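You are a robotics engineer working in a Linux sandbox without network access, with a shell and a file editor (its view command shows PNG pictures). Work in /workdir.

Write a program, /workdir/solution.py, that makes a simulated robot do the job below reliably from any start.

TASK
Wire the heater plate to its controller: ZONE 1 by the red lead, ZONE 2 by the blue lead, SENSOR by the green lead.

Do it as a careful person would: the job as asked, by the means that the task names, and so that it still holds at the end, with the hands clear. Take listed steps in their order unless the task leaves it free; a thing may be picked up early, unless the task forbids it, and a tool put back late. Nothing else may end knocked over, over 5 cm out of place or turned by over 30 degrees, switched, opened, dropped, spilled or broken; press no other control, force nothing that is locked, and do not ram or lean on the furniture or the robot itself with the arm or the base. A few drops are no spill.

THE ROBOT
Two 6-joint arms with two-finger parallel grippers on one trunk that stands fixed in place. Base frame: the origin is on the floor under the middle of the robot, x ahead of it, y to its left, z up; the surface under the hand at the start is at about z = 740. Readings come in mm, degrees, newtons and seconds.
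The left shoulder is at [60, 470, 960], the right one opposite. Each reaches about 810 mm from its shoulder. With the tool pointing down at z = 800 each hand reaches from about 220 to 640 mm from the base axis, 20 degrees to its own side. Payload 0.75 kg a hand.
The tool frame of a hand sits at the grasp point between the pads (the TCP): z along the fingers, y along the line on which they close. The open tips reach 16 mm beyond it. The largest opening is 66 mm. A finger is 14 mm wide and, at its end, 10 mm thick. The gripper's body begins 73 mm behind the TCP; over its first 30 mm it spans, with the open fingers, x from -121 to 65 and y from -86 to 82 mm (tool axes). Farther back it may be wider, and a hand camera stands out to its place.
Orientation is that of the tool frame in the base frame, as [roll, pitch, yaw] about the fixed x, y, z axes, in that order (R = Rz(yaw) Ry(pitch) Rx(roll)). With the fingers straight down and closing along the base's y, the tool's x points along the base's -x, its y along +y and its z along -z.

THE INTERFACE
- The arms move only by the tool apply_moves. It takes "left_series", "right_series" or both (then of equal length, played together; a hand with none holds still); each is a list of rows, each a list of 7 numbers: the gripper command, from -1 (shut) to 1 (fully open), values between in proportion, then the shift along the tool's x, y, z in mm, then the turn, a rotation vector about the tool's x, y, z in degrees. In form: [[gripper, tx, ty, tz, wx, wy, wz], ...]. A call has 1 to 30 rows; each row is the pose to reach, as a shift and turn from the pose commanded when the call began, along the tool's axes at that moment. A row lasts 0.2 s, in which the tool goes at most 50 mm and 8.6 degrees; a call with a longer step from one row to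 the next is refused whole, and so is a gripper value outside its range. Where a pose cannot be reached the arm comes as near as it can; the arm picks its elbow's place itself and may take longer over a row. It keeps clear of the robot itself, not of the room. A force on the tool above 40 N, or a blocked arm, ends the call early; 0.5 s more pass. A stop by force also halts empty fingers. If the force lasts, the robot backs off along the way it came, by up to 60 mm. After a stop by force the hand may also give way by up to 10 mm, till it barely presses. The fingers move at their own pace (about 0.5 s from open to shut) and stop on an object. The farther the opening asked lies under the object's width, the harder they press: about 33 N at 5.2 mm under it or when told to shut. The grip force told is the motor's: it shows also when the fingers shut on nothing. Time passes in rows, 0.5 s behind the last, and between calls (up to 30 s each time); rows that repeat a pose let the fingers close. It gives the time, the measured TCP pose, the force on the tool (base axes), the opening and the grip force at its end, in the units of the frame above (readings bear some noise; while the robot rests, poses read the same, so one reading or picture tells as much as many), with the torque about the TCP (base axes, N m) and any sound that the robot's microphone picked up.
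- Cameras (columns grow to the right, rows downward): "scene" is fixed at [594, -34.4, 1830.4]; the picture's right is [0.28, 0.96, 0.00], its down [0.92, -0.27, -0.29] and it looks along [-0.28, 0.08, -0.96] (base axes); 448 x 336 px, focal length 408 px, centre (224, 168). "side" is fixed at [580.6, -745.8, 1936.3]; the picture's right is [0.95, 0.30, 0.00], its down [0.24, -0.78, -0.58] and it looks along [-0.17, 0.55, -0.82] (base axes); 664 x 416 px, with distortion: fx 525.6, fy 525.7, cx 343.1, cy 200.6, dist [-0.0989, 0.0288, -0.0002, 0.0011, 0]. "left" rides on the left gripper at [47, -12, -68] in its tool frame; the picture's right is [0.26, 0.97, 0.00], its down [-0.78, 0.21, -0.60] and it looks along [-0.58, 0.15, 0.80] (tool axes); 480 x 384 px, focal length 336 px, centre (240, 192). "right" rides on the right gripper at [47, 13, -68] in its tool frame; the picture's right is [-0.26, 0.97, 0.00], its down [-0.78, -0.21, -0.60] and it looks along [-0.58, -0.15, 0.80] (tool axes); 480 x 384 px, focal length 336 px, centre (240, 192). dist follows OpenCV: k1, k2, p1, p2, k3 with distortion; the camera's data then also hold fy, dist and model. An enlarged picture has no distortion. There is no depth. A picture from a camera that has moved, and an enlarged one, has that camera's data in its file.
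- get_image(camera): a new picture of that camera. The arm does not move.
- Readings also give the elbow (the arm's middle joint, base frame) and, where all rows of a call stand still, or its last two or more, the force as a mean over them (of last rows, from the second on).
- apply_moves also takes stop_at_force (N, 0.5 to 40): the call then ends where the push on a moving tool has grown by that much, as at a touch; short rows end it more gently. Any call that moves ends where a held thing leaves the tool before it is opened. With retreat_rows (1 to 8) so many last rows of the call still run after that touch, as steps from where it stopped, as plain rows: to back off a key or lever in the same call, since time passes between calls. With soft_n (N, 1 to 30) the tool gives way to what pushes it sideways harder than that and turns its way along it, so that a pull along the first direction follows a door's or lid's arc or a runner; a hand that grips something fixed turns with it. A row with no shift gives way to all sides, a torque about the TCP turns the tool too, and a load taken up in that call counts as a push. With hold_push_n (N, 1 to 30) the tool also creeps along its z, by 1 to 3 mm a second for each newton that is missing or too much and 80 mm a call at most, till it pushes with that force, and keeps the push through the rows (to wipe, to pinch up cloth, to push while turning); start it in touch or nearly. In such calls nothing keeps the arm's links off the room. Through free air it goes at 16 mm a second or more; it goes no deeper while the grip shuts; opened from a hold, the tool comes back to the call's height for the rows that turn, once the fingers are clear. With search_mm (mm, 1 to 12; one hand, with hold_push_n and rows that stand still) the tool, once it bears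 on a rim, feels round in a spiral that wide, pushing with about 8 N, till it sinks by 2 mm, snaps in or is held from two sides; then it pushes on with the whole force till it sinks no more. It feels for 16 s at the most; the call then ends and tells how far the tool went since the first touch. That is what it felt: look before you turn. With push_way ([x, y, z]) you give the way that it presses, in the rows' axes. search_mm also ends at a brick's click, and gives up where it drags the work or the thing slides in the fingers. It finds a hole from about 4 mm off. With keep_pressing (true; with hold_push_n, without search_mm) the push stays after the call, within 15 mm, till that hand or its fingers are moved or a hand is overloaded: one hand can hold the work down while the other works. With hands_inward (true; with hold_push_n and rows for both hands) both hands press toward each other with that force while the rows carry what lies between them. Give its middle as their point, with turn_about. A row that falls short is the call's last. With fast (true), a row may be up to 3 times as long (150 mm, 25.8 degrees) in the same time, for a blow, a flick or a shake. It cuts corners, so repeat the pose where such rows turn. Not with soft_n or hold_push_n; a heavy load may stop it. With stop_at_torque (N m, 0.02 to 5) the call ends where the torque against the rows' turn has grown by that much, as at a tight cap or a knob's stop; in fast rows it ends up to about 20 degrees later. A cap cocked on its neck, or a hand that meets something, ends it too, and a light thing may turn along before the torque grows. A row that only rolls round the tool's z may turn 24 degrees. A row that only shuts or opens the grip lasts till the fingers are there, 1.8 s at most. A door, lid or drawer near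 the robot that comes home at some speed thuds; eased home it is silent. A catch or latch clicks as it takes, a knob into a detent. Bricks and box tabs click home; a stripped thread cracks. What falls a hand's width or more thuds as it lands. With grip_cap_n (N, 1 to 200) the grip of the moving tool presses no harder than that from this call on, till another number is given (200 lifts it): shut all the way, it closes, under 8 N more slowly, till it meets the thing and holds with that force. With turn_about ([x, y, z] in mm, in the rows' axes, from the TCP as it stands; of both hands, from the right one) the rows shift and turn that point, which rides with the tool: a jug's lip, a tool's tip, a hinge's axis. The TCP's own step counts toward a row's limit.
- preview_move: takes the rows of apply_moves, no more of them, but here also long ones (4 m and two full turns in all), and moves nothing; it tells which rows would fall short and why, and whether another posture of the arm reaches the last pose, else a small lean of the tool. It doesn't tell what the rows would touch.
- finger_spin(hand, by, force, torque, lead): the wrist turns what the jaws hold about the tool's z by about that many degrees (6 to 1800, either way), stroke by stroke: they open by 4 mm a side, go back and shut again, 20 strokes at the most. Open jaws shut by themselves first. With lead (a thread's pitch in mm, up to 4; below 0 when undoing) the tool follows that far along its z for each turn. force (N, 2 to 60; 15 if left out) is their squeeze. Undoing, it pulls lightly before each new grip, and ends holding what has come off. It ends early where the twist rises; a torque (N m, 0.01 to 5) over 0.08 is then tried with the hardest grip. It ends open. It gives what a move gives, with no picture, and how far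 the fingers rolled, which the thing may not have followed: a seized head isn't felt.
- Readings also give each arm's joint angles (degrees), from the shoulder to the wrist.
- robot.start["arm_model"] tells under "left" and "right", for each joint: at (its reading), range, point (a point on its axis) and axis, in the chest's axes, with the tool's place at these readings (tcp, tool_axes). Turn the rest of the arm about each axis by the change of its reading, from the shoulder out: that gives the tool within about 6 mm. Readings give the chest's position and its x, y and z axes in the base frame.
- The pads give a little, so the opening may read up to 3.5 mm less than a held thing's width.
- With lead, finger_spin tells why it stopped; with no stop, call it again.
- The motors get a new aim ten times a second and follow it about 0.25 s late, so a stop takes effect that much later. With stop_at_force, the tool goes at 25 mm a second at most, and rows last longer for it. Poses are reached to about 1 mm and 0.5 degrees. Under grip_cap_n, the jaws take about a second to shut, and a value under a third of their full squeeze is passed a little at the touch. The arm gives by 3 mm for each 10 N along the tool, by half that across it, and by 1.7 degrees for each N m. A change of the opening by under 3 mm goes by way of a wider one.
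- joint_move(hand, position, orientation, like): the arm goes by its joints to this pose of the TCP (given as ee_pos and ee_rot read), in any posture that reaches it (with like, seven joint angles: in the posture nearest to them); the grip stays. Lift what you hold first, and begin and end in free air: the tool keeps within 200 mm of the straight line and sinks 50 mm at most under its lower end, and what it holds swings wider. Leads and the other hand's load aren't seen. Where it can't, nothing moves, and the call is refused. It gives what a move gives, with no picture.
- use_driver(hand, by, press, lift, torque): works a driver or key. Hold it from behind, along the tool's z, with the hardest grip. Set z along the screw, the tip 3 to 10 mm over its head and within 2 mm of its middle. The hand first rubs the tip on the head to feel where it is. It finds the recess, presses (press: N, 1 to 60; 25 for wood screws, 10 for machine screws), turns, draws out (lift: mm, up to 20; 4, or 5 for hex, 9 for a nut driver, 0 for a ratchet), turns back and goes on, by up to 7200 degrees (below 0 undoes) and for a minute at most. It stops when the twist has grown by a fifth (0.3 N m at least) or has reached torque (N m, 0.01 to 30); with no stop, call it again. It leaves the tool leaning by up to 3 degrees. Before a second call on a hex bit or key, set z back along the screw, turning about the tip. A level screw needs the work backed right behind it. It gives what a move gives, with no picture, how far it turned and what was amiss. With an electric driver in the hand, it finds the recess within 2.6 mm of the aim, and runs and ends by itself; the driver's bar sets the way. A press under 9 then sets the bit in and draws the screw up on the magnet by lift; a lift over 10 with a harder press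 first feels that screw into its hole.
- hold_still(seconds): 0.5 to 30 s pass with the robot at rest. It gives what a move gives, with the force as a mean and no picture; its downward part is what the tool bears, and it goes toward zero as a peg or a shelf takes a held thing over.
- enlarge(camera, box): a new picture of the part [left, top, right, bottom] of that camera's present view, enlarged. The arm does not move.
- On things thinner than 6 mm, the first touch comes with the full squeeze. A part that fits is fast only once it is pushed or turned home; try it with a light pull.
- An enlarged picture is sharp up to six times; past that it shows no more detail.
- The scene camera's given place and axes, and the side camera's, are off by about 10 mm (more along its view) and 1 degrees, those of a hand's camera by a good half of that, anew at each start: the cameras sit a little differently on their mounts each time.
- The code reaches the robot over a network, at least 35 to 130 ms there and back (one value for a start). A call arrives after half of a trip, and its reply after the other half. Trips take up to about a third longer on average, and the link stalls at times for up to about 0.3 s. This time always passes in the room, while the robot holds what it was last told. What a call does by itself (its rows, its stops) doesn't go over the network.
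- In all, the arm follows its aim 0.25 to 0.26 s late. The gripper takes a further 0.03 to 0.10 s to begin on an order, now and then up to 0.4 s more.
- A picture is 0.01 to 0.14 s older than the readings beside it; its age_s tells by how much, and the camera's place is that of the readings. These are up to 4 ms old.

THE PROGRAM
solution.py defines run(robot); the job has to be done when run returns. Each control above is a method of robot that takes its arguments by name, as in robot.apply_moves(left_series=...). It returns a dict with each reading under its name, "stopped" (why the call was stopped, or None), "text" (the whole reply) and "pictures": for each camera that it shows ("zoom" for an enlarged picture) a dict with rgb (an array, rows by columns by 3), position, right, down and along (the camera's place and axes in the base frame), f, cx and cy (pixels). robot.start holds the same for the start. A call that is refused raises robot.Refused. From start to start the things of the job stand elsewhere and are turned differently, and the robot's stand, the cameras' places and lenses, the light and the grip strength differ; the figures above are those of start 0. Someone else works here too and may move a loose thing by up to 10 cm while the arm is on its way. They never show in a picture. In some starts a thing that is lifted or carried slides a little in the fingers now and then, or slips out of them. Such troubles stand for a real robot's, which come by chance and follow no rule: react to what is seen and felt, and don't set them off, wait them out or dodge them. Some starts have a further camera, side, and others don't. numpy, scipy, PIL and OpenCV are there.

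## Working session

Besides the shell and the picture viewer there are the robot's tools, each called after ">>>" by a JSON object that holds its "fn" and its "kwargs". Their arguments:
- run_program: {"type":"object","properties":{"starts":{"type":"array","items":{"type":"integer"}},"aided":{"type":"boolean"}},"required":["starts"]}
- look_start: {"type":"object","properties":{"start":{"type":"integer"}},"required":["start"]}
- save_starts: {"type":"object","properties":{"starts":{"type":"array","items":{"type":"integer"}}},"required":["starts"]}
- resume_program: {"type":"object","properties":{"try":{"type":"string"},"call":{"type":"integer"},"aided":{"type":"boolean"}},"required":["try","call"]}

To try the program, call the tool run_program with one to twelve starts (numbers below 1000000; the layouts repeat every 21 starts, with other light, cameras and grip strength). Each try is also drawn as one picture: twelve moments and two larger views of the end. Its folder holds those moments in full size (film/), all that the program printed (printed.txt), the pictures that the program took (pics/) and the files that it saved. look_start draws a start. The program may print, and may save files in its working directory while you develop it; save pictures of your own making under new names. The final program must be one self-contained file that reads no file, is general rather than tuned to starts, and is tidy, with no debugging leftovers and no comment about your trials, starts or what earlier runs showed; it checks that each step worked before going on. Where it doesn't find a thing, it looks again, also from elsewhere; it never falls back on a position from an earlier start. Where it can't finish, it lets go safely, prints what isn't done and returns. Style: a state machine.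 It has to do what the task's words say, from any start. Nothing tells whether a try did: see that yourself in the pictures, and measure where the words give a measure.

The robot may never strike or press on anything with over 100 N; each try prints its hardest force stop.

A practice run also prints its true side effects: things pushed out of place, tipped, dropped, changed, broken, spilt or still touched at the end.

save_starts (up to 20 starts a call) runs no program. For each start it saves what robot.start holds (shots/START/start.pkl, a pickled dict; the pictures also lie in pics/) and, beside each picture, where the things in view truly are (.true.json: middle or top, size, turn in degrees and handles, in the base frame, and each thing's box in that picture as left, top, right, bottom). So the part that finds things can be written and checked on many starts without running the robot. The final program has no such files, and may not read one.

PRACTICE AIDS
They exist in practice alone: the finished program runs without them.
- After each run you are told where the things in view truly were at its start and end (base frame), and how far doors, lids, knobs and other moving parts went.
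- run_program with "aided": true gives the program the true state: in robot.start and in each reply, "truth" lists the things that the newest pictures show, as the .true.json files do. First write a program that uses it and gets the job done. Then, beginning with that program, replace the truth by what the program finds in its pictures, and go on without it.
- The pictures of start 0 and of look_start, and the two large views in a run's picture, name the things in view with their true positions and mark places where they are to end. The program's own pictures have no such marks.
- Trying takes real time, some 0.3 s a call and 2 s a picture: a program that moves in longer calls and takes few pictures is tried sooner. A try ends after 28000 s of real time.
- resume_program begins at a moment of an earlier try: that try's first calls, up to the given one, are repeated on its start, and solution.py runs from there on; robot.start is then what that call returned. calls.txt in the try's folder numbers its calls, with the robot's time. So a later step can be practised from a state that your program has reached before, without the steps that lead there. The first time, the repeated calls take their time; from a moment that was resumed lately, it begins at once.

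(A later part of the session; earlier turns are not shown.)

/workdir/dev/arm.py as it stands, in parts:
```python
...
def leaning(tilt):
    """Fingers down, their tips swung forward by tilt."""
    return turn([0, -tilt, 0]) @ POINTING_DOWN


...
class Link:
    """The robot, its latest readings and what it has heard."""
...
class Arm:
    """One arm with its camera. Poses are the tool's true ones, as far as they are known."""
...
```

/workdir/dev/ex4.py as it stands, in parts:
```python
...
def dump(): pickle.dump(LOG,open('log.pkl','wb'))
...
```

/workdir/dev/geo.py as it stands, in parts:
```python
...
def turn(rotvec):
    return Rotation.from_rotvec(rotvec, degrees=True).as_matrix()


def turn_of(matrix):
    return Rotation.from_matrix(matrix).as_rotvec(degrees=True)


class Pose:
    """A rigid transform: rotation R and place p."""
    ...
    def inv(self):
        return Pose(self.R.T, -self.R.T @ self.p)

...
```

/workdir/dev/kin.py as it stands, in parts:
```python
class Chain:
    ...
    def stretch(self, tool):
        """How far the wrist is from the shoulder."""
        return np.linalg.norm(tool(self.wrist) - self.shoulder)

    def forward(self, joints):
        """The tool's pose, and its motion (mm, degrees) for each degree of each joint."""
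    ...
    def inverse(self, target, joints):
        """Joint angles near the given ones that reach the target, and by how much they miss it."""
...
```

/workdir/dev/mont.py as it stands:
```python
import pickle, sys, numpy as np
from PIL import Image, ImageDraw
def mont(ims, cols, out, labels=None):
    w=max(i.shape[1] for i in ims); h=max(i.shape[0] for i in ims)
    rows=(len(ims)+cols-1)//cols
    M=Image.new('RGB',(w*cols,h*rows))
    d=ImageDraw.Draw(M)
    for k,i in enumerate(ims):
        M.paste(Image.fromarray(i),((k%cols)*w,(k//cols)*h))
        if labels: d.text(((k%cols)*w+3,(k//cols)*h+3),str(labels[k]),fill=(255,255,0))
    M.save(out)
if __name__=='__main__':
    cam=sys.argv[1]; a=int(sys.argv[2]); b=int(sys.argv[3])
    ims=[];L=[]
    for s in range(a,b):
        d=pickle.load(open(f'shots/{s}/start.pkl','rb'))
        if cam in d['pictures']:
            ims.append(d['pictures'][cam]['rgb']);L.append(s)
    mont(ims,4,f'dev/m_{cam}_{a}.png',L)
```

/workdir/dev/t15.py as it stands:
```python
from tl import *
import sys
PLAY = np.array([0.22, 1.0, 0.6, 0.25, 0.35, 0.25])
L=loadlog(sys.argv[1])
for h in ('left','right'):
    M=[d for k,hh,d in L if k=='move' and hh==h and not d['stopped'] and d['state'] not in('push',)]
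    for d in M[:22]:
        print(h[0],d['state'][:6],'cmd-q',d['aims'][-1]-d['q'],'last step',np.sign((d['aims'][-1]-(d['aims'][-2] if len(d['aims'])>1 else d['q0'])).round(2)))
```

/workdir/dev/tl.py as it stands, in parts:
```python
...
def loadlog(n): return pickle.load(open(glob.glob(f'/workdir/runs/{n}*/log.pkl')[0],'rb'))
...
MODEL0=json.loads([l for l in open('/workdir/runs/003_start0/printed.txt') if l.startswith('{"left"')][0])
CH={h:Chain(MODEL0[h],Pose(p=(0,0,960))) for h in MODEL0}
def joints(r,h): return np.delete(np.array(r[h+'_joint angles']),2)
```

```bash
cd /workdir/runs/012_start2; ls | head -30; head -c 16000 log.txt
```

```text
calls.txt
film
film.png
log.pkl
log.txt
pics
printed.txt
solution.py
CALIBRATE 0s call 0
  mount [ 54.  -12.4 -73.6] [ 0.3  0.3 -0.5] 0.97
  mount [ 47.7   9.6 -68.5] [ 0.1 -0.2  0.1] 0.97
SURVEY 10s call 2
  #0 face True 208/212 [557.3 222.1 784.5] 5.9 err [-0.  -0.4  1.3] [-2.1 -0.4  1.7]
  #1 face True 225/229 [476.9 -62.4 784.5] 0.4 err [-0.1  0.1  4.7] [ 0.7 -0.6 -0.5]
  #2 loose {'r': [(498, -303, -49)], 'b': [], 'g': [(283, -168, 128)]}
  #3 loose {'r': [(489, -298, -48)], 'b': [], 'g': [(283, -168, 128)]}
  mount [ 47.7   9.7 -68.4] [ 0.  -0.1  0. ] 0.96
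  #4 loose {'r': [(489, -298, -48), (475, 258, 51)], 'b': [(399, 329, 49)], 'g': [(283, -168, 128), (300, 362, 50)]}
  #5 loose {'r': [(489, -298, -48), (469, 261, 52)], 'b': [(399, 329, 49)], 'g': [(283, -168, 128), (300, 362, 50)]}
  mount [ 53.9 -12.4 -73.7] [-0.   0.1  0. ] 1.0
CHOOSE 35s call 16
PLAN 35s call 16 red heater plate
HOVER 35s call 16 right 22 0 None
  #6 plug True [ 476.5 -299.4  750. ] y-50.4 t0.4 miss [-68.6   6.   74.5] T[ 479. -290.  749.] y-47 t0
DESCEND 43s call 20
  #7 plug True [ 478.4 -296.9  752.3] y-50.8 t0.6 miss [-18.8  -6.2  27.3] T[ 479. -290.  749.] y-47 t0
  #8 plug True [ 478.6 -295.4  752.7] y-50.7 t0.3 miss [-1.4 -1.4  9.7] T[ 479. -290.  749.] y-47 t0
  #9 plug True [ 478.9 -295.5  752.8] y-50.6 t0.4 miss [-2.4  0.5  0.8] T[ 479. -290.  749.] y-47 t0
GRIP 47s call 26
  #10 held True 17.5 [ 2.1 -0.5  0.4] [ 0.  -1.2 -1.1] q0.77 T[ 477. -290.  790.] y-49 t0
CARRY 50s call 29
  #11 held True 17.5 [ 2.4 -0.5  0.3] [ 0.  -1.3 -1.2] q0.64 T[ 410. -132.  864.] y3 t0
  #11 face True 123/140 [477.1 -59.6 784.5] 1.7 err [ 0.1 -3.3  3.4] [ 0.3 -0.3 -1.7]
ALIGN 54s call 31 7 D426
  #12 held True 17.5 [ 1.9 -0.4  0.7] [ 0.  -1.2 -1. ] q0.65 T[ 426. -117.  780.] y4 t0
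  #12 face True 49/50 [477.2 -59.6 784.5] 1.7 err [-1.3 -3.5  2.1] [ 0.3 -0.3 -1.7] off [-22.8  -0.5  -4.5]
  #13 held True 17.5 [ 1.7 -0.4  0.8] [ 0.  -1.1 -1. ] q0.66 T[ 443. -116.  781.] y4 t0
  #13 face True 43/49 [477.3 -58.6 784.5] 2.3 err [-1.1 -3.7  1.5] [ 0.  -0.4 -2.3] off [-6.5 -0.9 -3.4]
  #14 held True 17.5 [ 1.8 -0.4  0.8] [ 0.  -1.2 -0.9] q0.67 T[ 443. -115.  782.] y3 t0
  #14 face True 48/51 [477.2 -58.8 784.5] 2.2 err [-1.2 -3.3  2. ] [ 0.1 -0.4 -2.2] off [-6.  -0.6 -3.2]
  #15 held True 17.5 [ 1.7 -0.4  0.8] [ 0.  -1.1 -0.9] q0.68 T[ 444. -115.  781.] y3 t0
  #15 face True 47/51 [477.2 -58.8 784.5] 2.2 err [-1.  -3.9  1.9] [ 0.  -0.3 -2.1] off [-6.1 -0.3 -3.5]
  #16 held True 17.5 [ 1.8 -0.4  0.8] [ 0.  -1.2 -0.9] q0.67 T[ 444. -115.  782.] y4 t0
  #16 face True 42/46 [477.2 -58.8 784.5] 2.2 err [-1.3 -3.3  1.7] [ 0.  -0.3 -2.1] off [-5.8 -0.4 -3. ]
PUSH 66s call 41
   off [-1.1  0.7 -4.3] F [-12.7  -9.8   3.4] 17.5 T[ 449. -115.  781.] y3 t-1
   off [-1.2  1.9 -6.4] F [-19.7 -10.8   7.8] 17.5 T[ 449. -113.  779.] y4 t-1
   off [-1.1  2.5 -7.2] F [-27.  -16.1   6.5] 17.5 T[ 449. -113.  779.] y4 t-1
   off [-0.4  3.7 -8.9] F [-28.4 -15.6   9.4] 17.5 T[ 449. -112.  777.] y3 t2
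   off [ -0.1   4.3 -11. ] F [-33.5 -17.5   8.2] 17.5 T[ 449. -111.  775.] y3 t4
   off [  0.2   4.8 -10. ] F [-29.1 -15.3  -3.4] 17.5 T[ 449. -111.  775.] y3 t3
  heard None stopped in row 1 (right hand): the force on the tool passed its limit at 40 N (the reading
   off [ -0.3   5.1 -12.5] F [ 6.1  5.6 -0.9] 17.5 T[ 448. -111.  773.] y3 t6
   off [ -0.1   5.4 -12.3] F [ 6.6  5.7 -1.5] 17.5 T[ 448. -111.  773.] y3 t6
   off [-10.2  -1.5  -5.5] F [ 9.9  9.  -6.9] 17.5 T[ 438. -118.  780.] y3 t8
ALIGN 74s call 50 7 D445
  #17 held True 17.5 [-0.6 -0.2  3.3] [ 0.1 -7.5 -0.8] q0.62 T[ 429. -116.  786.] y3 t9
  #17 face True 60/63 [477.2 -58.5 784.5] 2.4 err [-1.2 -2.9  2. ] [-0.1 -0.3 -2.4] off [-21.5  -0.4   5.5]
  #18 held True 17.5 [-0.3 -0.2  3.2] [ 0.  -8.4 -0.6] q0.62 T[ 447. -117.  784.] y3 t3
  #18 face True 37/42 [477.2 -57.4 784.5] 3.0 err [ 0.2 -3.9  2.2] [-0.3 -0.4 -2.9] off [-3.9 -2.   1. ]
  #19 held True 17.5 [-0.1 -0.2  3.2] [ 0.  -8.9 -0.5] q0.62 T[ 447. -115.  784.] y3 t1
  #19 face True 53/52 [477.2 -57.3 784.5] 3.1 err [ 0.5 -4.3  1.6] [-0.4 -0.3 -3. ] off [-3.3 -0.3  0.6]
PUSH 81s call 56
   off [1.3 0.8 0.9] F [-14.5  -9.4   3.2] 17.5 T[ 451. -114.  785.] y3 t1
   off [4.3 0.5 0.2] F [-16.9 -10.1   5.1] 17.5 T[ 454. -114.  785.] y3 t1
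   off [5.5 0.7 0.3] F [-20.  -11.8   6.9] 17.5 T[ 456. -114.  785.] y3 t0
  heard snap 
   off [ 9.   0.4 -0.4] F [-21.  -13.2   9.3] 17.5 T[ 460. -114.  785.] y3 t1
   off [9.5 0.8 0.2] F [1.9 1.  2.5] 17.5 T[ 460. -114.  785.] y3 t1
RELEASE 85s call 61
  #20 face True 105/105 [477.2 -57.6 784.5] 2.9 err [ 2.3 -5.2  2.2] [-0.2 -0.6 -2.6]
  #20 seated red 1.3 q0.70 T[ 460. -114.  785.] y3 t1
CHOOSE 88s call 64
PLAN 88s call 64 red controller
HOVER 88s call 64 left 28 0 None
  #21 plug True [469.5 278.3 742.8] y12.1 t-1.6 miss [-72.3 -73.6  66.3] T[477. 276. 749.] y11 t0
PLAN 98s call 68 red controller
HOVER 98s call 68 left 34 0 None
  #22 plug True [474.5 277.6 746.6] y12.9 t-0.8 miss [-79.    4.1  68.1] T[477. 276. 749.] y11 t0
DESCEND 101s call 70
  #23 plug True [473.9 276.8 748.4] y12.9 t-0.2 miss [-21.4   0.8  30.7] T[477. 276. 749.] y11 t0
  #24 plug True [473.5 276.4 749. ] y13.0 t-0.2 miss [ 1.2  0.2 14.3] T[477. 276. 749.] y11 t0
  #25 plug True [473.4 275.9 749.2] y13.0 t-0.3 miss [ 1.1 -1.5  2.5] T[477. 276. 749.] y11 t0
  #26 plug True [473.7 276.  749.3] y12.9 t-0.1 miss [ 0.2 -2.4  2.5] T[477. 276. 749.] y11 t0
  #27 plug True [473.4 276.3 749. ] y12.9 t-0.2 miss [ 0.8 -1.9  2.5] T[477. 276. 749.] y11 t0
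GRIP 112s call 83
  #28 held True 16.3 [  2.    0.3 -11. ] [-0.  -0.8  0.4] q0.76 T[476. 277. 794.] y12 t0
CARRY 114s call 86
  #29 held True 16.3 [  2.8   0.6 -11.2] [-0.  -1.1  0.6] q0.77 T[487. 281. 852.] y6 t-1
  #29 face True 118/125 [558.  219.2 784.5] 4.0 err [-1.4 -0.3 -0.3] [-1.1 -0.3  3.4]
ALIGN 116s call 88 0 D380
  #30 held True 16.3 [  2.3   0.4 -11. ] [-0.  -1.1  0.5] q0.77 T[509. 280. 785.] y5 t-1
  #30 face True 70/72 [557.8 219.8 784.5] 4.4 err [-0.6 -1.3 -0.6] [-1.3 -0.1  3.1] off [-18.6  -0.1   0.3]
  #31 held True 16.3 [  2.4   0.4 -11. ] [-0.  -1.2  0.5] q0.73 T[522. 283. 785.] y5 t-1
  #31 face True 76/79 [557.7 219.9 784.5] 4.5 err [-0.2 -1.3  0.1] [-1.3  0.   2.9] off [-4.5  1.7  0.5]
  #32 held True 16.3 [  2.4   0.4 -10.9] [-0.  -1.3  0.5] q0.75 T[521. 282. 784.] y5 t-1
  #32 face True 76/78 [557.7 219.9 784.5] 4.5 err [-0.1 -1.4  0.2] [-1.3  0.1  2.9] off [-5.3  0.9 -0.5]
  #33 held True 16.3 [  2.4   0.4 -11. ] [-0.  -1.2  0.5] q0.76 T[521. 283. 784.] y5 t-1
  #33 face True 73/75 [557.7 219.9 784.5] 4.5 err [-0.3 -1.3 -0.5] [-1.4  0.1  2.9] off [-5.7  1.6 -0.6]
  #34 held True 16.3 [  2.5   0.4 -11. ] [-0.  -1.3  0.4] q0.77 T[522. 282. 785.] y5 t-1
  #34 face True 73/75 [557.7 219.9 784.5] 4.5 err [-0.2 -1.5 -0.3] [-1.4  0.1  2.9] off [-4.9  1.6 -0.1]
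PUSH 129s call 98
   off [2.3 0.  0.4] F [-12.    6.4   4.4] 16.3 T[529. 282. 785.] y4 t0
   off [ 5.8  0.3 -1.4] F [-14.8   7.9   5.7] 16.3 T[532. 282. 783.] y3 t3
   off [ 6.   0.8 -3.8] F [-21.7  10.1   7.2] 16.3 T[532. 282. 782.] y2 t7
   off [ 6.5  0.2 -5.1] F [-26.3  11.2   8.8] 16.3 T[533. 282. 781.] y2 t9
   off [ 7.2 -0.6 -5.5] F [-29.4  12.1   9.5] 16.3 T[533. 281. 780.] y2 t11
   off [ 8.2 -0.6 -6.7] F [-35.1  13.2  11.4] 16.3 T[534. 281. 780.] y2 t12
   off [10.9 -0.3 -8. ] F [-34.5  13.2  10.5] 16.4 T[534. 281. 779.] y1 t13
   off [12.7  0.2 -8.2] F [-32.7  10.8  12.1] 16.4 T[534. 282. 779.] y0 t13
   off [13.  -0.3 -7.8] F [ 0.7 -1.3  0.3] 16.3 T[534. 282. 780.] y0 t12
RELEASE 136s call 107
  #35 face True 88/91 [557.7 220.  784.5] 4.5 err [-1.2 -1.3 -0.4] [-1.4  0.3  2.9]
  #35 seated red 6.1 q0.88 T[532. 282. 782.] y3 t6
CHOOSE 139s call 110
SEARCH 139s call 110 red controller
  #36 loose {'r': [(526, 263, -176)], 'b': [(399, 329, 49)], 'g': [(283, -168, 128), (295, 357, 49)]}
CHOOSE 143s call 113
PLAN 143s call 113 red controller
HOVER 143s call 113 left 28 0 [410.  200.  749.5]
  #37 plug False [542.8 264.6 773.1] y-176.8 t-0.4 miss [69.4 -0.2 77.6] T[532. 282. 782.] y3 t6
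CHOOSE 150s call 116
SEARCH 150s call 116 red controller
  #38 loose {'r': [(525, 262, -176)], 'b': [(399, 329, 49)], 'g': [(283, -168, 128), (295, 356, 49)]}
CHOOSE 154s call 119
PLAN 154s call 119 red controller
HOVER 154s call 119 left 28 0 [410.  200.  749.5]
  #39 plug True [581.3 291.3 752. ] y-161.5 t-0.0 miss [115.3  -7.4  98.9] T[532. 282. 782.] y3 t6
PLAN 160s call 122 red controller
CHOOSE 160s call 122
SEARCH 160s call 122 red controller
  #40 loose {'r': [(526, 262, -176)], 'b': [(399, 329, 49)], 'g': [(283, -168, 128), (296, 356, 49)]}
CHOOSE 166s call 125
PLAN 166s call 125 red controller
HOVER 166s call 125 left 28 0 [410.  200.  749.5]
  #41 plug False [542.4 263.2 773.8] y-176.9 t-0.6 miss [71.1 -0.3 76.8] T[532. 282. 782.] y3 t6
CHOOSE 172s call 128
SEARCH 172s call 128 red controller
  #42 loose {'r': [(526, 262, -176)], 'b': [(399, 329, 49)], 'g': [(283, -168, 128), (296, 356, 49)]}
CHOOSE 176s call 131
PLAN 176s call 131 red controller
HOVER 176s call 131 left 28 0 [410.  200.  749.5]
  #43 plug False [542.5 263.9 773.4] y-176.8 t-0.6 miss [70.  -0.5 77.3] T[532. 282. 782.] y3 t6
CHOOSE 182s call 134
SEARCH 182s call 134 red controller
  #44 loose {'r': [(525, 262, -177)], 'b': [(399, 329, 49)], 'g': [(283, -168, 128), (295, 356, 49)]}
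CHOOSE 187s call 137
PLAN 187s call 137 red controller
HOVER 187s call 137 left 28 0 [410.  200.  749.5]
  #45 plug True [549.5 281.7 781.2] y-173.1 t-1.8 miss [78.6 11.6 73.1] T[532. 282. 782.] y3 t6
DESCEND 193s call 140
  #46 plug False [549.5 281.7 781.2] y-173.1 t-1.8 miss [20.1 -0.8 33.2] T[532. 282. 782.] y3 t6
PLAN 195s call 142 red controller
HOVER 195s call 142 left 28 0 [410.  200.  749.5]
  #47 plug True [531.  280.1 780.4] y5.5 t5.1 miss [-61.6  -0.7  79.1] T[532. 282. 782.] y3 t6
PLAN 198s call 144 red controller
HOVER 198s call 144 left 28 0 None
  #48 plug True [534.  280.6 779.9] y-174.5 t-4.2 miss [79.8 -0.9 74.9] T[532. 282. 782.] y3 t6
PLAN 200s call 146 red controller
HOVER 200s call 146 left 28 0 [410.  200.  749.5]
  #49 plug True [533.8 280.7 780.2] y-174.4 t-4.1 miss [68.2  0.3 78.2] T[532. 282. 782.] y3 t6
DESCEND 203s call 148
  #50 plug False [533.8 280.7 780.2] y-174.4 t-4.1 miss [20.  -1.1 33. ] T[532. 282. 782.] y3 t6
PLAN 205s call 150 red controller
CHOOSE 205s call 150
SEARCH 205s call 150 red controller
  #51 loose {'r': [(525, 262, -176)], 'b': [(399, 329, 49)], 'g': [(283, -168, 128), (295, 356, 49)]}
CHOOSE 212s call 153
PLAN 212s call 153 red controller
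HOVER 212s call 153 left 28 0 [410.  200.  749.5]
  #52 plug True [535.4 280.2 780.6] y-174.3 t-3.7 miss [61.5 13.2 74. ] T[532. 282. 782.] y3 t6
DESCEND 218s call 156
  #53 plug False [535.4 280.2 780.6] y-174.3 t-3.7 miss [19.5 -0.6 33.4] T[532. 282. 782.] y3 t6
PLAN 220s call 158 red controller
HOVER 220s call 158 left 28 0 [410.  200.  749.5]
  #54 plug True [549.5 282.1 779.5] y-172.7 t-1.6 miss [86.5 -3.7 75.6] T[532. 282. 782.] y3 t6
DESCEND 223s call 160
  #55 plug False [549.5 282.1 779.5] y-172.7 t-1.6 miss [20.6 -0.1 32.3] T[532. 282. 782.] y3 t6
PLAN 226s call 162 red controller
HOVER 226s call 162 left 28 0 [410.  200.  749.5]
  #56 plug True [533.8 280.7 780.5] y-174.3 t-2.9 miss [51.5  1.9 76.9] T[532. 282. 782.] y3 t6
DESCEND 229s call 164
  #57 plug False [533.8 280.7 780.5] y-174.3 t-2.9 miss [19.7 -0.1 33.7] T[532. 282. 782.] y3 t6
PLAN 231s call 166 red controller
HOVER 231s call 166 left 28 0 [410.  200.  749.5]
  #58 plug True [534.5 279.8 780.6] y-174.5 t-4.0 miss [68.3 -0.8 79. ] T[532. 282. 782.] y3 t6
DESCEND 234s call 168
  #59 plug False [534.5 279.8 780.6] y-174.5 t-4.0 miss [19.3 -1.  33.4] T[532. 282. 782.] y3 t6
PLAN 236s call 170 red controller
CHOOSE 236s call 170
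SEARCH 236s call 170 red controller
  #60 loose {'r': [(526, 263, -176)], 'b': [(399, 329, 49)], 'g': [(283, -168, 128), (295, 357, 49)]}
CHOOSE 243s call 173
PLAN 243s call 173 red controller
HOVER 243s call 173 left 28 0 [410.  200.  749.5]
  #61 plug False [542.4 264.2 773.1] y-176.9 t-0.6 miss [70.4 -1.1 77.3] T[532. 282. 782.] y3 t6
CHOOSE 250s call 176
PLAN 250s call 176 blue controller
HOVER 250s call 176 left 28 0 None
  #62 plug True [370.4 325.6 740.7] y50.5 t-3.4 miss [-65.1 -16.9  62. ] T[377. 323. 749.] y50 t0
DESCEND 253s call 178
  #63 plug True [370.8 321.4 744.8] y50.0 t-0.8 miss [-14.6   3.7  32.2] T[377. 323. 749.] y50 t0
  #64 plug True [370.6 322.5 745.3] y49.9 t-0.8 miss [ 0.  -1.7 14.9] T[377. 323. 749.] y50 t0
  #65 plug True [370.9 322.6 745.5] y50.3 t-1.4 miss [0.3 2.  1.6] T[377. 323. 749.] y50 t0
GRIP 257s call 184
  #66 held True 17.4 [ 0.1  0.8 -1.2] [0.  0.3 1.1] q0.58 T[374. 324. 798.] y51 t0
CARRY 260s call 187
  #67 held True 17.0 [-1.1  0.6 -0.5] [0.  1.5 1.5] q0.50 T[496. 217. 865.] y5 t1
  #67 face True 152/165 [557.7 219.8 784.5] 4.4 err [-0.8 -1.7  0.4] [-1.4  0.1  3. ]
ALIGN 264s call 189 0 D438
  #68 held True 16.6 [-0.6  0.5 -0.5] [ 0.  -1.9 -0.1] q0.52 T[511. 220. 783.] y4 t2
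  #68 face True 59/62 [557.7 219.8 784.5] 4.4 err [-1.4 -2.1 -0.5] [-1.4  0.2  3.1] off [-19.9   1.6  -0.2]
  #69 held True 16.6 [-0.3  0.4 -0.5] [ 0.  -2.3 -0.7] q0.40 T[526. 221. 785.] y5 t-2
  #69 face True 58/62 [557.8 219.6 784.5] 4.2 err [-1.6 -1.7 -0.9] [-1.4  0.2  3.2] off [-5.   1.8 -0.6]
  #70 held True 16.6 [-0.   0.4 -0.6] [ 0.  -2.3 -0.7] q0.41 T[526. 220. 786.] y5 t-2
  #70 face True 55/60 [557.7 219.6 784.5] 4.2 err [-1.6 -2.  -0.5] [-1.4  0.2  3.2] off [-4.7  1.9  0.2]
  #71 held True 16.6 [-0.1  0.4 -0.6] [ 0.  -2.3 -0.8] q0.40 T[525. 220. 785.] y5 t-2
  #71 face True 56/61 [557.7 219.6 784.5] 4.2 err [-1.5 -2.  -0.3] [-1.4  0.1  3.2] off [-5.7  2.  -0.2]
  #72 held True 16.6 [-0.2  0.4 -0.6] [ 0.  -2.4 -1.2] q0.39 T[525. 220. 786.] y5 t-2
  #72 face True 55/61 [557.7 219.6 784.5] 4.2 err [-1.6 -1.6 -0.4] [-1.4  0.1  3.1] off [-5.5  1.4  0.1]
PUSH 277s call 199
   off [2.6 0.2 0.3] F [-12.4   8.5   3.6] 16.6 T[534. 219. 786.] y5 t-2
   off [ 6.5  0.1 -0.1] F [-18.   10.6   6. ] 16.6 T[537. 219. 786.] y6 t-2
   off [8.3 0.7 0.6] F [-21.4  12.6   8.5] 16.6 T[538. 219. 786.] y6 t-2
   off [8.9 0.4 0.3] F [-22.8  12.   10.2] 16.6 T[539. 220. 786.] y5 t-2
  heard snap 
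   off [12.9  0.7  0.4] F [-22.8  12.5   8.2] 16.6 T[543. 220. 786.] y5 t-2
   off [12.9  0.7  0.4] F [-4.   3.1  1. ] 16.6 T[543. 220. 786.] y5 t-2
RELEASE 282s call 205
  #73 face True 111/120 [557.7 219.7 784.5] 4.3 err [-1.3 -1.  -0.2] [-1.6  0.1  2.9]
  #73 seated blue 0.4 q0.79 T[543. 220. 786.] y5 t-2
CHOOSE 284s call 208
SEARCH 284s call 208 blue heater plate
  #74 loose {'r': [], 'b': [], 'g': [(295, 357, 49), (297, -191, -49)]}
  #75 loose {'r': [], 'b': [], 'g': [(295, 357, 49), (297, -191, -49)]}
  #76 loose {'r': [], 'b': [], 'g': [(295, 357, 49), (300, -218, -49)]}
  #77 loose {'r': [], 'b': [(388, -233, -39)], 'g': [(295, 357, 49), (300, -218, -49)]}
CHOOSE 299s call 218
PLAN 299s call 218 blue heater plate
HOVER 299s call 218 right 34 0 None
  #78 plug True [ 386.2 -229.9  746.2] y-41.4 t-0.7 miss [-86.3  -5.6  59.9] T[ 378. -210.  749.] y-40 t0
DESCEND 304s call 221
  #79 plug True [ 382.8 -224.7  748.2] y-41.2 t1.6 miss [-14.3   1.6  33.6] T[ 378. -210.  749.] y-40 t0
  #80 plug True [ 382.  -223.5  749.5] y-41.3 t1.0 miss [ 3.1  3.  16.5] T[ 378. -210.  749.] y-40 t0
  #81 plug True [ 382.8 -224.1  749.3] y-41.5 t1.1 miss [0.3 2.3 4. ] T[ 378. -210.  749.] y-40 t0
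  #82 plug True [ 382.8 -223.9  749.2] y-41.4 t1.1 miss [0.4 3.3 5.2] T[ 378. -210.  749.] y-40 t0
  #83 plug True [ 382.6 -224.3  749.8] y-41.6 t1.1 miss [0.2 3.7 4.5] T[ 378. -210.  749.] y-40 t0
GRIP 316s call 234
RECOVER 317s call 235 blue heater plate
CHOOSE 320s call 238
PLAN 320s call 238 blue heater plate
HOVER 320s call 238 right 34 0 None
  #84 plug True [ 386.1 -229.7  746.1] y-41.4 t-0.5 miss [-83.3   1.2  73.8] T[ 378. -210.  749.] y-40 t0
DESCEND 323s call 241
  #85 plug True [ 383.9 -223.9  749.5] y-41.1 t1.5 miss [-14.9  -2.3  31.2] T[ 378. -210.  749.] y-40 t0
  #86 plug True [ 382.7 -223.1  750. ] y-41.1 t1.1 miss [ 3.5  3.6 17.6] T[ 378. -210.  749.] y-40 t0
  #87 plug True [ 38
```

```bash
cd /workdir/dev; python3 -c "
from tl import *
for h in ('left','right'):
    print(h); 
    for k,v in MODEL0[h].items(): print('  ',k,v)
"; python3 t15.py 012
```

```text
left
   at [42.05, 13.14, 0.0, 79.61, -0.04, 88.07, 41.97]
   range [[-175.0, 175.0], [-104.0, 70.0], [0.0, 0.0], [2.0, 178.0], [-175.0, 175.0], [-105.0, 126.0], [-175.0, 175.0]]
   point [[60.0, 470.0, -48.0], [60.0, 470.0, 0.0], [60.0, 470.0, 0.0], [153.7, 385.5, 278.6], [302.0, 251.7, 269.0], [376.2, 184.8, 264.2], [375.1, 185.8, 159.5]]
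   axis [[0.0, 0.0, -1.0], [0.6698, 0.7425, 0.0], [0.0, 0.0, 0.0], [0.6698, 0.7425, 0.0], [-0.7417, 0.669, 0.048], [0.6698, 0.7425, 0.0006], [0.0103, -0.0101, 0.9999]]
   slides [False, False, False, False, False, False, False]
   tcp [374.2, 186.8, 64.5]
   tool_axes [[-1.0, 0.0007, 0.0095], [0.0008, 0.9999, 0.0101], [-0.0095, 0.0101, -0.9999]]
right
   at [50.26, 7.7, 0.0, 78.92, 0.03, 94.09, 50.13]
   range [[-175.0, 175.0], [-104.0, 70.0], [0.0, 0.0], [2.0, 178.0], [-175.0, 175.0], [-105.0, 126.0], [-175.0, 175.0]]
   point [[60.0, -470.0, -48.1], [60.0, -470.0, 0.0], [60.0, -470.0, 0.0], [123.4, -393.7, 289.3], [251.1, -240.2, 301.1], [314.9, -163.4, 307.0], [314.0, -164.4, 202.2]]
   axis [[0.0, 0.0, 1.0], [-0.7689, 0.6393, 0.0], [0.0, 0.0, 0.0], [-0.7689, 0.6393, 0.0], [0.6382, 0.7676, 0.0589], [-0.7689, 0.6393, 0.0005], [-0.0083, -0.0093, -0.9999]]
   slides [False, False, False, False, False, False, False]
   tcp [313.3, -165.3, 107.2]
   tool_axes [[-1.0, -0.0015, 0.0075], [-0.0016, 1.0, -0.0093], [-0.0075, -0.0093, -0.9999]]
l calibr cmd-q [-0.    0.74  0.81 -0.13 -0.75 -0.09] last step [ 0.  1.  1.  0. -1.  0.]
l survey cmd-q [ 0.06  0.86  0.42 -0.1  -0.58  0.07] last step [ 0.  1.  1. -1. -1.  1.]
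l survey cmd-q [ 0.18 -0.47  0.27 -0.13  0.28  0.28] last step [0. 0. 0. 0. 0. 0.]
l survey cmd-q [ 0.23  1.   -0.61  0.18  0.1   0.53] last step [0. 0. 0. 0. 0. 0.]
l survey cmd-q [ 0.05  0.47 -0.4  -0.49  0.12  0.1 ] last step [ 0.  0.  1.  0. -1.  0.]
l hover cmd-q [ 0.42  0.23  0.57 -0.43 -0.52  0.38] last step [ 0.  1.  1.  1. -1. -1.]
l hover cmd-q [ 0.25  1.04  0.73 -0.41 -1.02  0.48] last step [ 0.  1.  1. -1. -1.  1.]
l hover cmd-q [ 0.14  1.34  0.71 -1.35 -0.41  1.72] last step [ 0.  1.  1. -1. -1.  1.]
l descen cmd-q [ 0.17  1.38 -0.24 -2.85 -0.17  3.27] last step [-1.  1. -1. -1. -1.  1.]
l descen cmd-q [-0.01  1.31 -0.35 -2.2  -0.26  2.08] last step [-1.  1. -1. -1. -1.  1.]
l descen cmd-q [ 0.3   1.32 -0.05 -1.53 -0.11  1.76] last step [ 1.  1. -1. -1. -1.  1.]
l descen cmd-q [ 0.23 -0.96  0.66 -1.36  0.47  1.58] last step [ 1. -1.  1.  1.  1. -1.]
l descen cmd-q [ 0.23  1.3  -0.09 -2.77 -0.2   3.03] last step [ 0.  1. -1. -1. -1.  1.]
l descen cmd-q [ 0.24 -0.96  0.71 -1.97  0.17  2.19] last step [ 1. -1.  1.  1.  1. -1.]
l descen cmd-q [ 0.24  1.21  0.06 -3.59 -0.49  3.75] last step [ 1.  1. -1. -1. -1.  1.]
l descen cmd-q [ 0.2  -1.05  0.95 -2.58  0.21  2.81] last step [-1. -1.  1.  1.  1. -1.]
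l grip cmd-q [ 0.2  -0.81 -0.32 -1.35  0.08  1.57] last step [ 0. -1. -1.  1.  1. -1.]
l carry cmd-q [-0.09  0.87  0.75 -0.9  -1.08  0.79] last step [0. 0. 0. 0. 0. 0.]
l align cmd-q [-0.06  1.01 -0.17 -1.73 -0.24  1.72] last step [-1.  1. -1.  1.  1. -1.]
l align cmd-q [-0.08  0.99 -0.27 -1.62 -0.3   1.88] last step [-1.  1. -1.  1.  1. -1.]
l align cmd-q [-0.15  0.93 -0.17 -2.1  -0.34  2.14] last step [-1.  1. -1.  1.  1. -1.]
l align cmd-q [-0.08  1.12 -0.47 -1.34 -0.05  1.25] last step [-1.  1. -1.  1.  1. -1.]
r calibr cmd-q [ 0.49  1.06  0.27 -0.93 -0.35  0.72] last step [ 0.  1.  1.  0. -1.  0.]
r survey cmd-q [ 0.34  0.98  0.2  -0.5  -0.24  0.15] last step [ 0.  1.  1. -1. -1.  1.]
r survey cmd-q [-0.05 -0.8  -0.07 -0.44  0.5   0.13] last step [0. 0. 0. 0. 0. 0.]
r survey cmd-q [ 0.15  0.62 -0.92 -0.74  0.29  0.2 ] last step [0. 0. 0. 0. 0. 0.]
r survey cmd-q [ 0.71  0.01  0.23 -0.86 -0.31  0.63] last step [ 0.  1.  1.  1. -1. -1.]
r hover cmd-q [ 0.12  0.91  0.41 -1.03 -0.36  0.63] last step [ 0.  1.  1. -1. -1.  1.]
r descen cmd-q [-0.31  0.76  0.05 -0.73  0.15  0.4 ] last step [-1.  1.  1. -1. -1.  1.]
r descen cmd-q [-0.24  0.77 -0.66 -1.07  0.04  0.53] last step [-1.  1. -1. -1. -1.  1.]
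r descen cmd-q [-0.21  1.25 -0.63 -1.25 -0.16  0.78] last step [ 0.  1. -1. -1. -1.  1.]
r grip cmd-q [-0.11 -1.83 -0.34 -0.66  0.25 -0.01] last step [ 0. -1. -1.  1.  1. -1.]
r carry cmd-q [ 0.16  0.7  -0.53  0.09 -0.25 -0.63] last step [0. 0. 0. 0. 0. 0.]
r align cmd-q [-0.18  0.53 -0.37 -0.25  0.17 -0.03] last step [-1.  1. -1.  1.  1. -1.]
r align cmd-q [-0.16  0.67 -0.51 -0.32  0.37  0.1 ] last step [-1.  1. -1.  1.  1. -1.]
r align cmd-q [-0.13  0.68 -0.65 -0.28  0.34 -0.08] last step [-1.  1. -1.  1.  1. -1.]
r align cmd-q [-0.19  0.58 -0.39 -0.61  0.25  0.09] last step [-1.  1. -1.  1.  1. -1.]
r align cmd-q [-0.06  0.74 -0.56 -0.36  0.28  0.26] last step [-1.  1. -1.  1.  1. -1.]
r align cmd-q [-0.    1.16 -0.53 -0.42  0.35  0.11] last step [-1.  1. -1.  1.  1. -1.]
r align cmd-q [-0.07  1.12 -0.69 -0.2   0.47  0.09] last step [-1.  1. -1.  1.  1. -1.]
r align cmd-q [-0.01  0.95 -0.19 -0.32 -0.01  0.39] last step [-1.  1. -1.  1.  1. -1.]
r releas cmd-q [ 0.24 -1.19  0.03 -0.42  0.25  0.15] last step [ 1. -1.  1. -1.  1.  1.]
r hover cmd-q [ 0.65 -0.08 -0.29 -0.85  0.84  0.86] last step [0. 0. 0. 0. 0. 0.]
r search cmd-q [ 0.96  1.39 -0.17 -0.45 -0.3   1.11] last step [0. 0. 0. 0. 0. 0.]
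```

```bash
cd /workdir/runs/012_start2; grep -n "green controller" log.txt | head -3; awk '/PLAN.*green controller/{c++} c>=1 && c<=1' log.txt | head -40; cd ../../dev; python3 -c "
from tl import *
L=loadlog('012')
n=0;on=False
for k,h,d in L:
    if k=='pic': n=d['n']; col=d['colour']
    if k=='move' and h=='left' and n>100 and col=='green' and d['state'] in('hover','descend'):
        c=CH['left']
        print(n,d['state'],'q',d['q'],'aim',d['aims'][-1],'F',d['F'],c.forward(d['q'])[0].p,c.forward(d['aims'][-1])[0].p)
        on+=1
        if on>12: break
"; grep -n "" ../runs/012_start2/calls.txt | sed -n 1,5p | cut -c1-400
```

```text
350:PLAN 450s call 371 green controller
360:RECOVER 480s call 389 green controller
362:PLAN 484s call 392 green controller
PLAN 450s call 371 green controller
HOVER 450s call 371 left 28 0 None
  #125 plug True [276.1 355.1 741. ] y51.1 t-1.5 miss [-68.3 -11.   67.6] T[285. 353. 749.] y51 t0
DESCEND 460s call 375
  #126 plug True [276.2 352.8 743.7] y51.2 t-1.0 miss [-22.4   0.4  35.6] T[285. 353. 749.] y51 t0
  #127 plug True [276.6 353.  744.2] y51.3 t-1.0 miss [-19.8   0.6  34.7] T[285. 353. 749.] y51 t0
  #128 plug True [276.5 352.9 743.6] y51.2 t-1.0 miss [-27.    2.1  36.8] T[285. 353. 749.] y51 t0
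  #129 plug True [276.4 353.4 743.6] y51.2 t-1.0 miss [-28.1   0.6  36.6] T[285. 353. 749.] y51 t0
  #130 plug True [276.7 353.2 743.7] y51.2 t-1.1 miss [-28.1   1.2  36.9] T[285. 353. 749.] y51 t0
GRIP 479s call 388
RECOVER 480s call 389 green controller
CHOOSE 484s call 392
124 hover q [ 63.4   8.8 138.1 -35.   48.4 142.3] aim [ 63.77  10.29 138.66 -35.08  47.28 142.68] F [2.2, -3.0, 5.2] [243.34 295.21 818.17] [238.97 297.52 809.51]
125 descend q [ 55.   12.8 143.1 -44.2  39.4 146.6] aim [ 53.75  14.8  144.27 -46.21  37.32 148.36] F [1.1, -4.2, 5.2] [262.6  334.78 787.53] [260.42 344.55 776.36]
126 descend q [ 54.4  12.9 143.2 -44.7  39.2 146.6] aim [ 49.93  18.84 144.57 -53.54  33.95 152.91] F [-0.3, -2.4, 5.3] [264.42 337.02 787.03] [271.94 357.47 759.5 ]
127 descend q [ 56.1  12.6 143.  -43.2  40.1 146.5] aim [ 49.85  21.94 144.25 -57.01  32.37 157.04] F [-0.7, -1.4, 6.3] [258.64 332.31 788.73] [272.06 357.79 747.03]
128 descend q [ 56.2  10.  142.8 -41.2  42.1 143.6] aim [ 49.89  19.14 144.52 -53.89  33.81 153.27] F [1.5, -3.9, 5.6] [258.96 331.37 800.44] [272.17 357.54 758.37]
128 descend q [ 56.1  12.8 142.6 -42.7  40.3 146.1] aim [ 49.89  22.06 144.27 -57.22  32.29 157.26] F [1.1, -3.8, 4.9] [258.99 330.96 788.59] [271.9  357.73 746.48]
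129 descend q [ 56.3   9.9 142.6 -40.7  42.4 143.2] aim [ 49.86  19.11 144.61 -54.04  33.78 153.35] F [1.6, -4.3, 5.4] [258.57 330.56 801.24] [272.09 357.99 758.41]
129 descend q [ 56.3  12.7 142.8 -43.2  40.3 146.4] aim [ 49.86  22.04 144.36 -57.39  32.27 157.36] F [1.0, -4.2, 6.0] [258.87 331.2  788.94] [271.83 358.18 746.52]
130 descend q [ 56.1   9.9 142.5 -40.7  42.5 143.1] aim [ 49.77  19.1  144.53 -53.88  33.76 153.17] F [-0.3, -3.8, 5.1] [259.47 330.93 801.57] [272.4  357.8  758.41]
130 hover q [ 69.6   1.1 134.1 -27.7  61.1 139.9] aim [ 64.32   7.05 139.3  -33.04  50.79 142.88] F [0.6, -1.8, 4.8] [217.99 278.31 868.37] [233.12 304.71 823.74]
131 descend q [ 61.    7.8 141.7 -37.2  46.5 143.7] aim [ 54.5   16.35 144.34 -47.9   37.01 151.09] F [2.2, -3.3, 6.4] [244.34 318.12 813.65] [258.88 344.87 770.86]
132 descend q [ 56.5  10.1 142.7 -41.2  42.5 144.1] aim [ 50.11  19.5  144.73 -54.72  33.77 154.34] F [0.9, -3.6, 5.7] [258.45 331.22 800.73] [271.35 358.52 757.04]
133 descend q [ 56.7  12.8 142.6 -42.9  40.7 146.6] aim [ 50.07  22.14 144.24 -57.2   32.4  157.44] F [1.6, -3.4, 5.2] [257.96 330.13 789.21] [271.58 357.41 746.38]
1:1 6.7 s apply_moves
2:2 9.5 s apply_moves
3:3 12.6 s apply_moves
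4:4 12.7 s get_image
5:5 17.8 s apply_moves
```

```bash
cd /workdir/dev && cat > ex7.py <<'EOF'

import pickle
def run(robot):
    link=Link(robot); out=[]
    for name in ('left','right'):
        arm=Arm(link,name); s=arm.side
        rng=np.random.default_rng(1)
        cases=[(285,353,51,28),(285,353,51,16),(285,353,51,10),(285,353,0,28),(285,353,0,10),(285,353,51,0)]
        for k in range(130): cases.append((rng.uniform(250,400),rng.uniform(150,520),rng.uniform(-90,90),rng.uniform(0,45)))
        for k,(x,y,yaw,tilt) in enumerate(cases):
            T=Pose(turn([0,0,yaw*s])@leaning(tilt),(x,y*s,750))
            st=arm.chain.stretch(T)
            if st>330: continue
            rows=[arm.commanded.inv()@p for p in (T@Pose(p=(25,0,-100)),T)]
            rows=[[float(v) for v in (0,*r.p,*turn_of(r.R))] for r in rows]
            try: r=robot.preview_move(**{name+'_series':rows})
            except robot.Refused as e: r=dict(text='REFUSED '+str(e))
            if k<6 and name=='left': print({k:v for k,v in r.items() if k!='pictures'})
            out.append((name,(x,y,yaw,tilt),st,arm.chain.inverse(T,arm.chain.rest),r['text']))
    pickle.dump(out,open('log.pkl','wb'))
EOF
cat geo.py hand.py kin.py arm.py ex7.py > ../solution.py
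```

```text
(no output)
```

>>> {"fn": "run_program", "kwargs": {"starts": [2], "aided": true}}

```text
start 2: the program ran to its end; ended at 17 s after 219 calls; force stops 0; side effects: none; picture: runs/013_start2/film.png
truly, at the start (base frame, mm): red lead middle [427.0, -19.0, 744.0]; red plug middle [454.0, 255.0, 749.0], turned -37.0 degrees; red plug middle [479.0, -290.0, 749.0], turned -137.0 degrees; blue lead middle [337.0, 50.0, 744.0]; blue plug middle [377.0, 323.0, 749.0], turned -40.0 degrees; blue plug middle [377.0, -223.0, 749.0], turned -140.0 degrees; green lead middle [248.0, 80.0, 744.0]; green plug middle [285.0, 353.0, 749.0], turned -40.0 degrees; green plug middle [290.0, -192.0, 749.0], turned -139.0 degrees; heat controller middle [634.0, 228.0, 805.0], turned -85.0 degrees; heater plate middle [583.0, -44.0, 781.0], turned -86.0 degrees
truly, at the end (base frame, mm): red lead middle [427.0, -19.0, 744.0]; red plug middle [454.0, 255.0, 749.0], turned -37.0 degrees; red plug middle [479.0, -290.0, 749.0], turned -137.0 degrees; blue lead middle [337.0, 50.0, 744.0]; blue plug middle [377.0, 323.0, 749.0], turned -40.0 degrees; blue plug middle [377.0, -223.0, 749.0], turned -140.0 degrees; green lead middle [248.0, 80.0, 744.0]; green plug middle [285.0, 353.0, 749.0], turned -40.0 degrees; green plug middle [290.0, -192.0, 749.0], turned -139.0 degrees; heat controller middle [634.0, 228.0, 805.0], turned -85.0 degrees; heater plate middle [583.0, -44.0, 781.0], turned -86.0 degrees
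', 'centre': [248.0, 80.0, 744.0], 'corners': [[263.0, 330.0, 748.0], [263.0, -165.0, 747.0], [273.0, -173.0, 749.0], [268.0, 333.0, 749.0]], 'top_z': 749.0}, {'name': 'green plug', 'centre': [285.0, 353.0, 749.0], 'size': [19.0, 19.0, 56.0], 'yaw': -40.0, 'tilt': 90, 'foot_top_z': [740.0, 759.0]}, {'name': 'green plug', 'centre': [290.0, -192.0, 749.0], 'size': [19.0, 19.0, 56.0], 'yaw': -139.0, 'tilt': 90, 'foot_top_z': [740.0, 759.0]}, {'name': 'heat controller', 'centre': [634.0, 228.0, 805.0], 'size': [200.0, 150.0, 130.0], 'yaw': -85.0, 'tilt': 0, 'foot_top_z': [740.0, 870.0]}, {'name': 'heater plate', 'centre': [583.0, -44.0, 781.0], 'size': [230.0, 220.0, 82.0], 'yaw': -86.0, 'tilt': 0, 'foot_top_z': [740.0, 822.0]}]}
{'stopped': None, 'text': 'every row is in reach', 'every row is in reach': '', 'truth': [{'name': 'red lead', 'centre': [427.0, -19.0, 744.0], 'corners': [[433.0, 231.0, 748.0], [456.0, -267.0, 748.0], [461.0, -271.0, 749.0], [438.0, 235.0, 749.0]], 'top_z': 749.0}, {'name': 'red plug', 'centre': [454.0, 255.0, 749.0], 'size': [19.0, 19.0, 56.0], 'yaw': -37.0, 'tilt': 90, 'foot_top_z': [740.0, 759.0]}, {'name': 'red plug', 'centre': [479.0, -290.0, 749.0], 'size': [19.0, 19.0, 56.0], 'yaw': -137.0, 'tilt': 90, 'foot_top_z': [740.0, 759.0]}, {'name': 'blue lead', 'centre': [337.0, 50.0, 744.0], 'corners': [[355.0, 299.0, 748.0], [354.0, -200.0, 748.0], [360.0, -203.0, 749.0], [360.0, 303.0, 749.0]], 'top_z': 749.0}, {'name': 'blue plug', 'centre': [377.0, 323.0, 749.0], 'size': [19.0, 19.0, 56.0], 'yaw': -40.0, 'tilt': 90, 'foot_top_z': [740.0, 759.0]}, {'name': 'blue plug', 'centre': [377.0, -223.0, 749.0], 'size': [19.0, 19.0, 56.0], 'yaw': -140.0, 'tilt': 90, 'foot_top_z': [740.0, 759.0]}, {'name': 'green lead', 'centre': [248.0, 80.0, 744.0], 'corners':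 [[263.0, 330.0, 748.0], [263.0, -165.0, 747.0], [273.0, -173.0, 749.0], [268.0, 333.0, 749.0]], 'top_z': 749.0}, {'name': 'green plug', 'centre': [285.0, 353.0, 749.0], 'size': [19.0, 19.0, 56.0], 'yaw': -40.0, 'tilt': 90, 'foot_top_z': [740.0, 759.0]}, {'name': 'green plug', 'centre': [290.0, -192.0, 749.0], 'size': [19.0, 19.0, 56.0], 'yaw': -139.0, 'tilt': 90, 'foot_top_z': [740.0, 759.0]}, {'name': 'heat controller', 'centre': [634.0, 228.0, 805.0], 'size': [200.0, 150.0, 130.0], 'yaw': -85.0, 'tilt': 0, 'foot_top_z': [740.0, 870.0]}, {'name': 'heater plate', 'centre': [583.0, -44.0, 781.0], 'size': [230.0, 220.0, 82.0], 'yaw': -86.0, 'tilt': 0, 'foot_top_z': [740.0, 822.0]}]}
```

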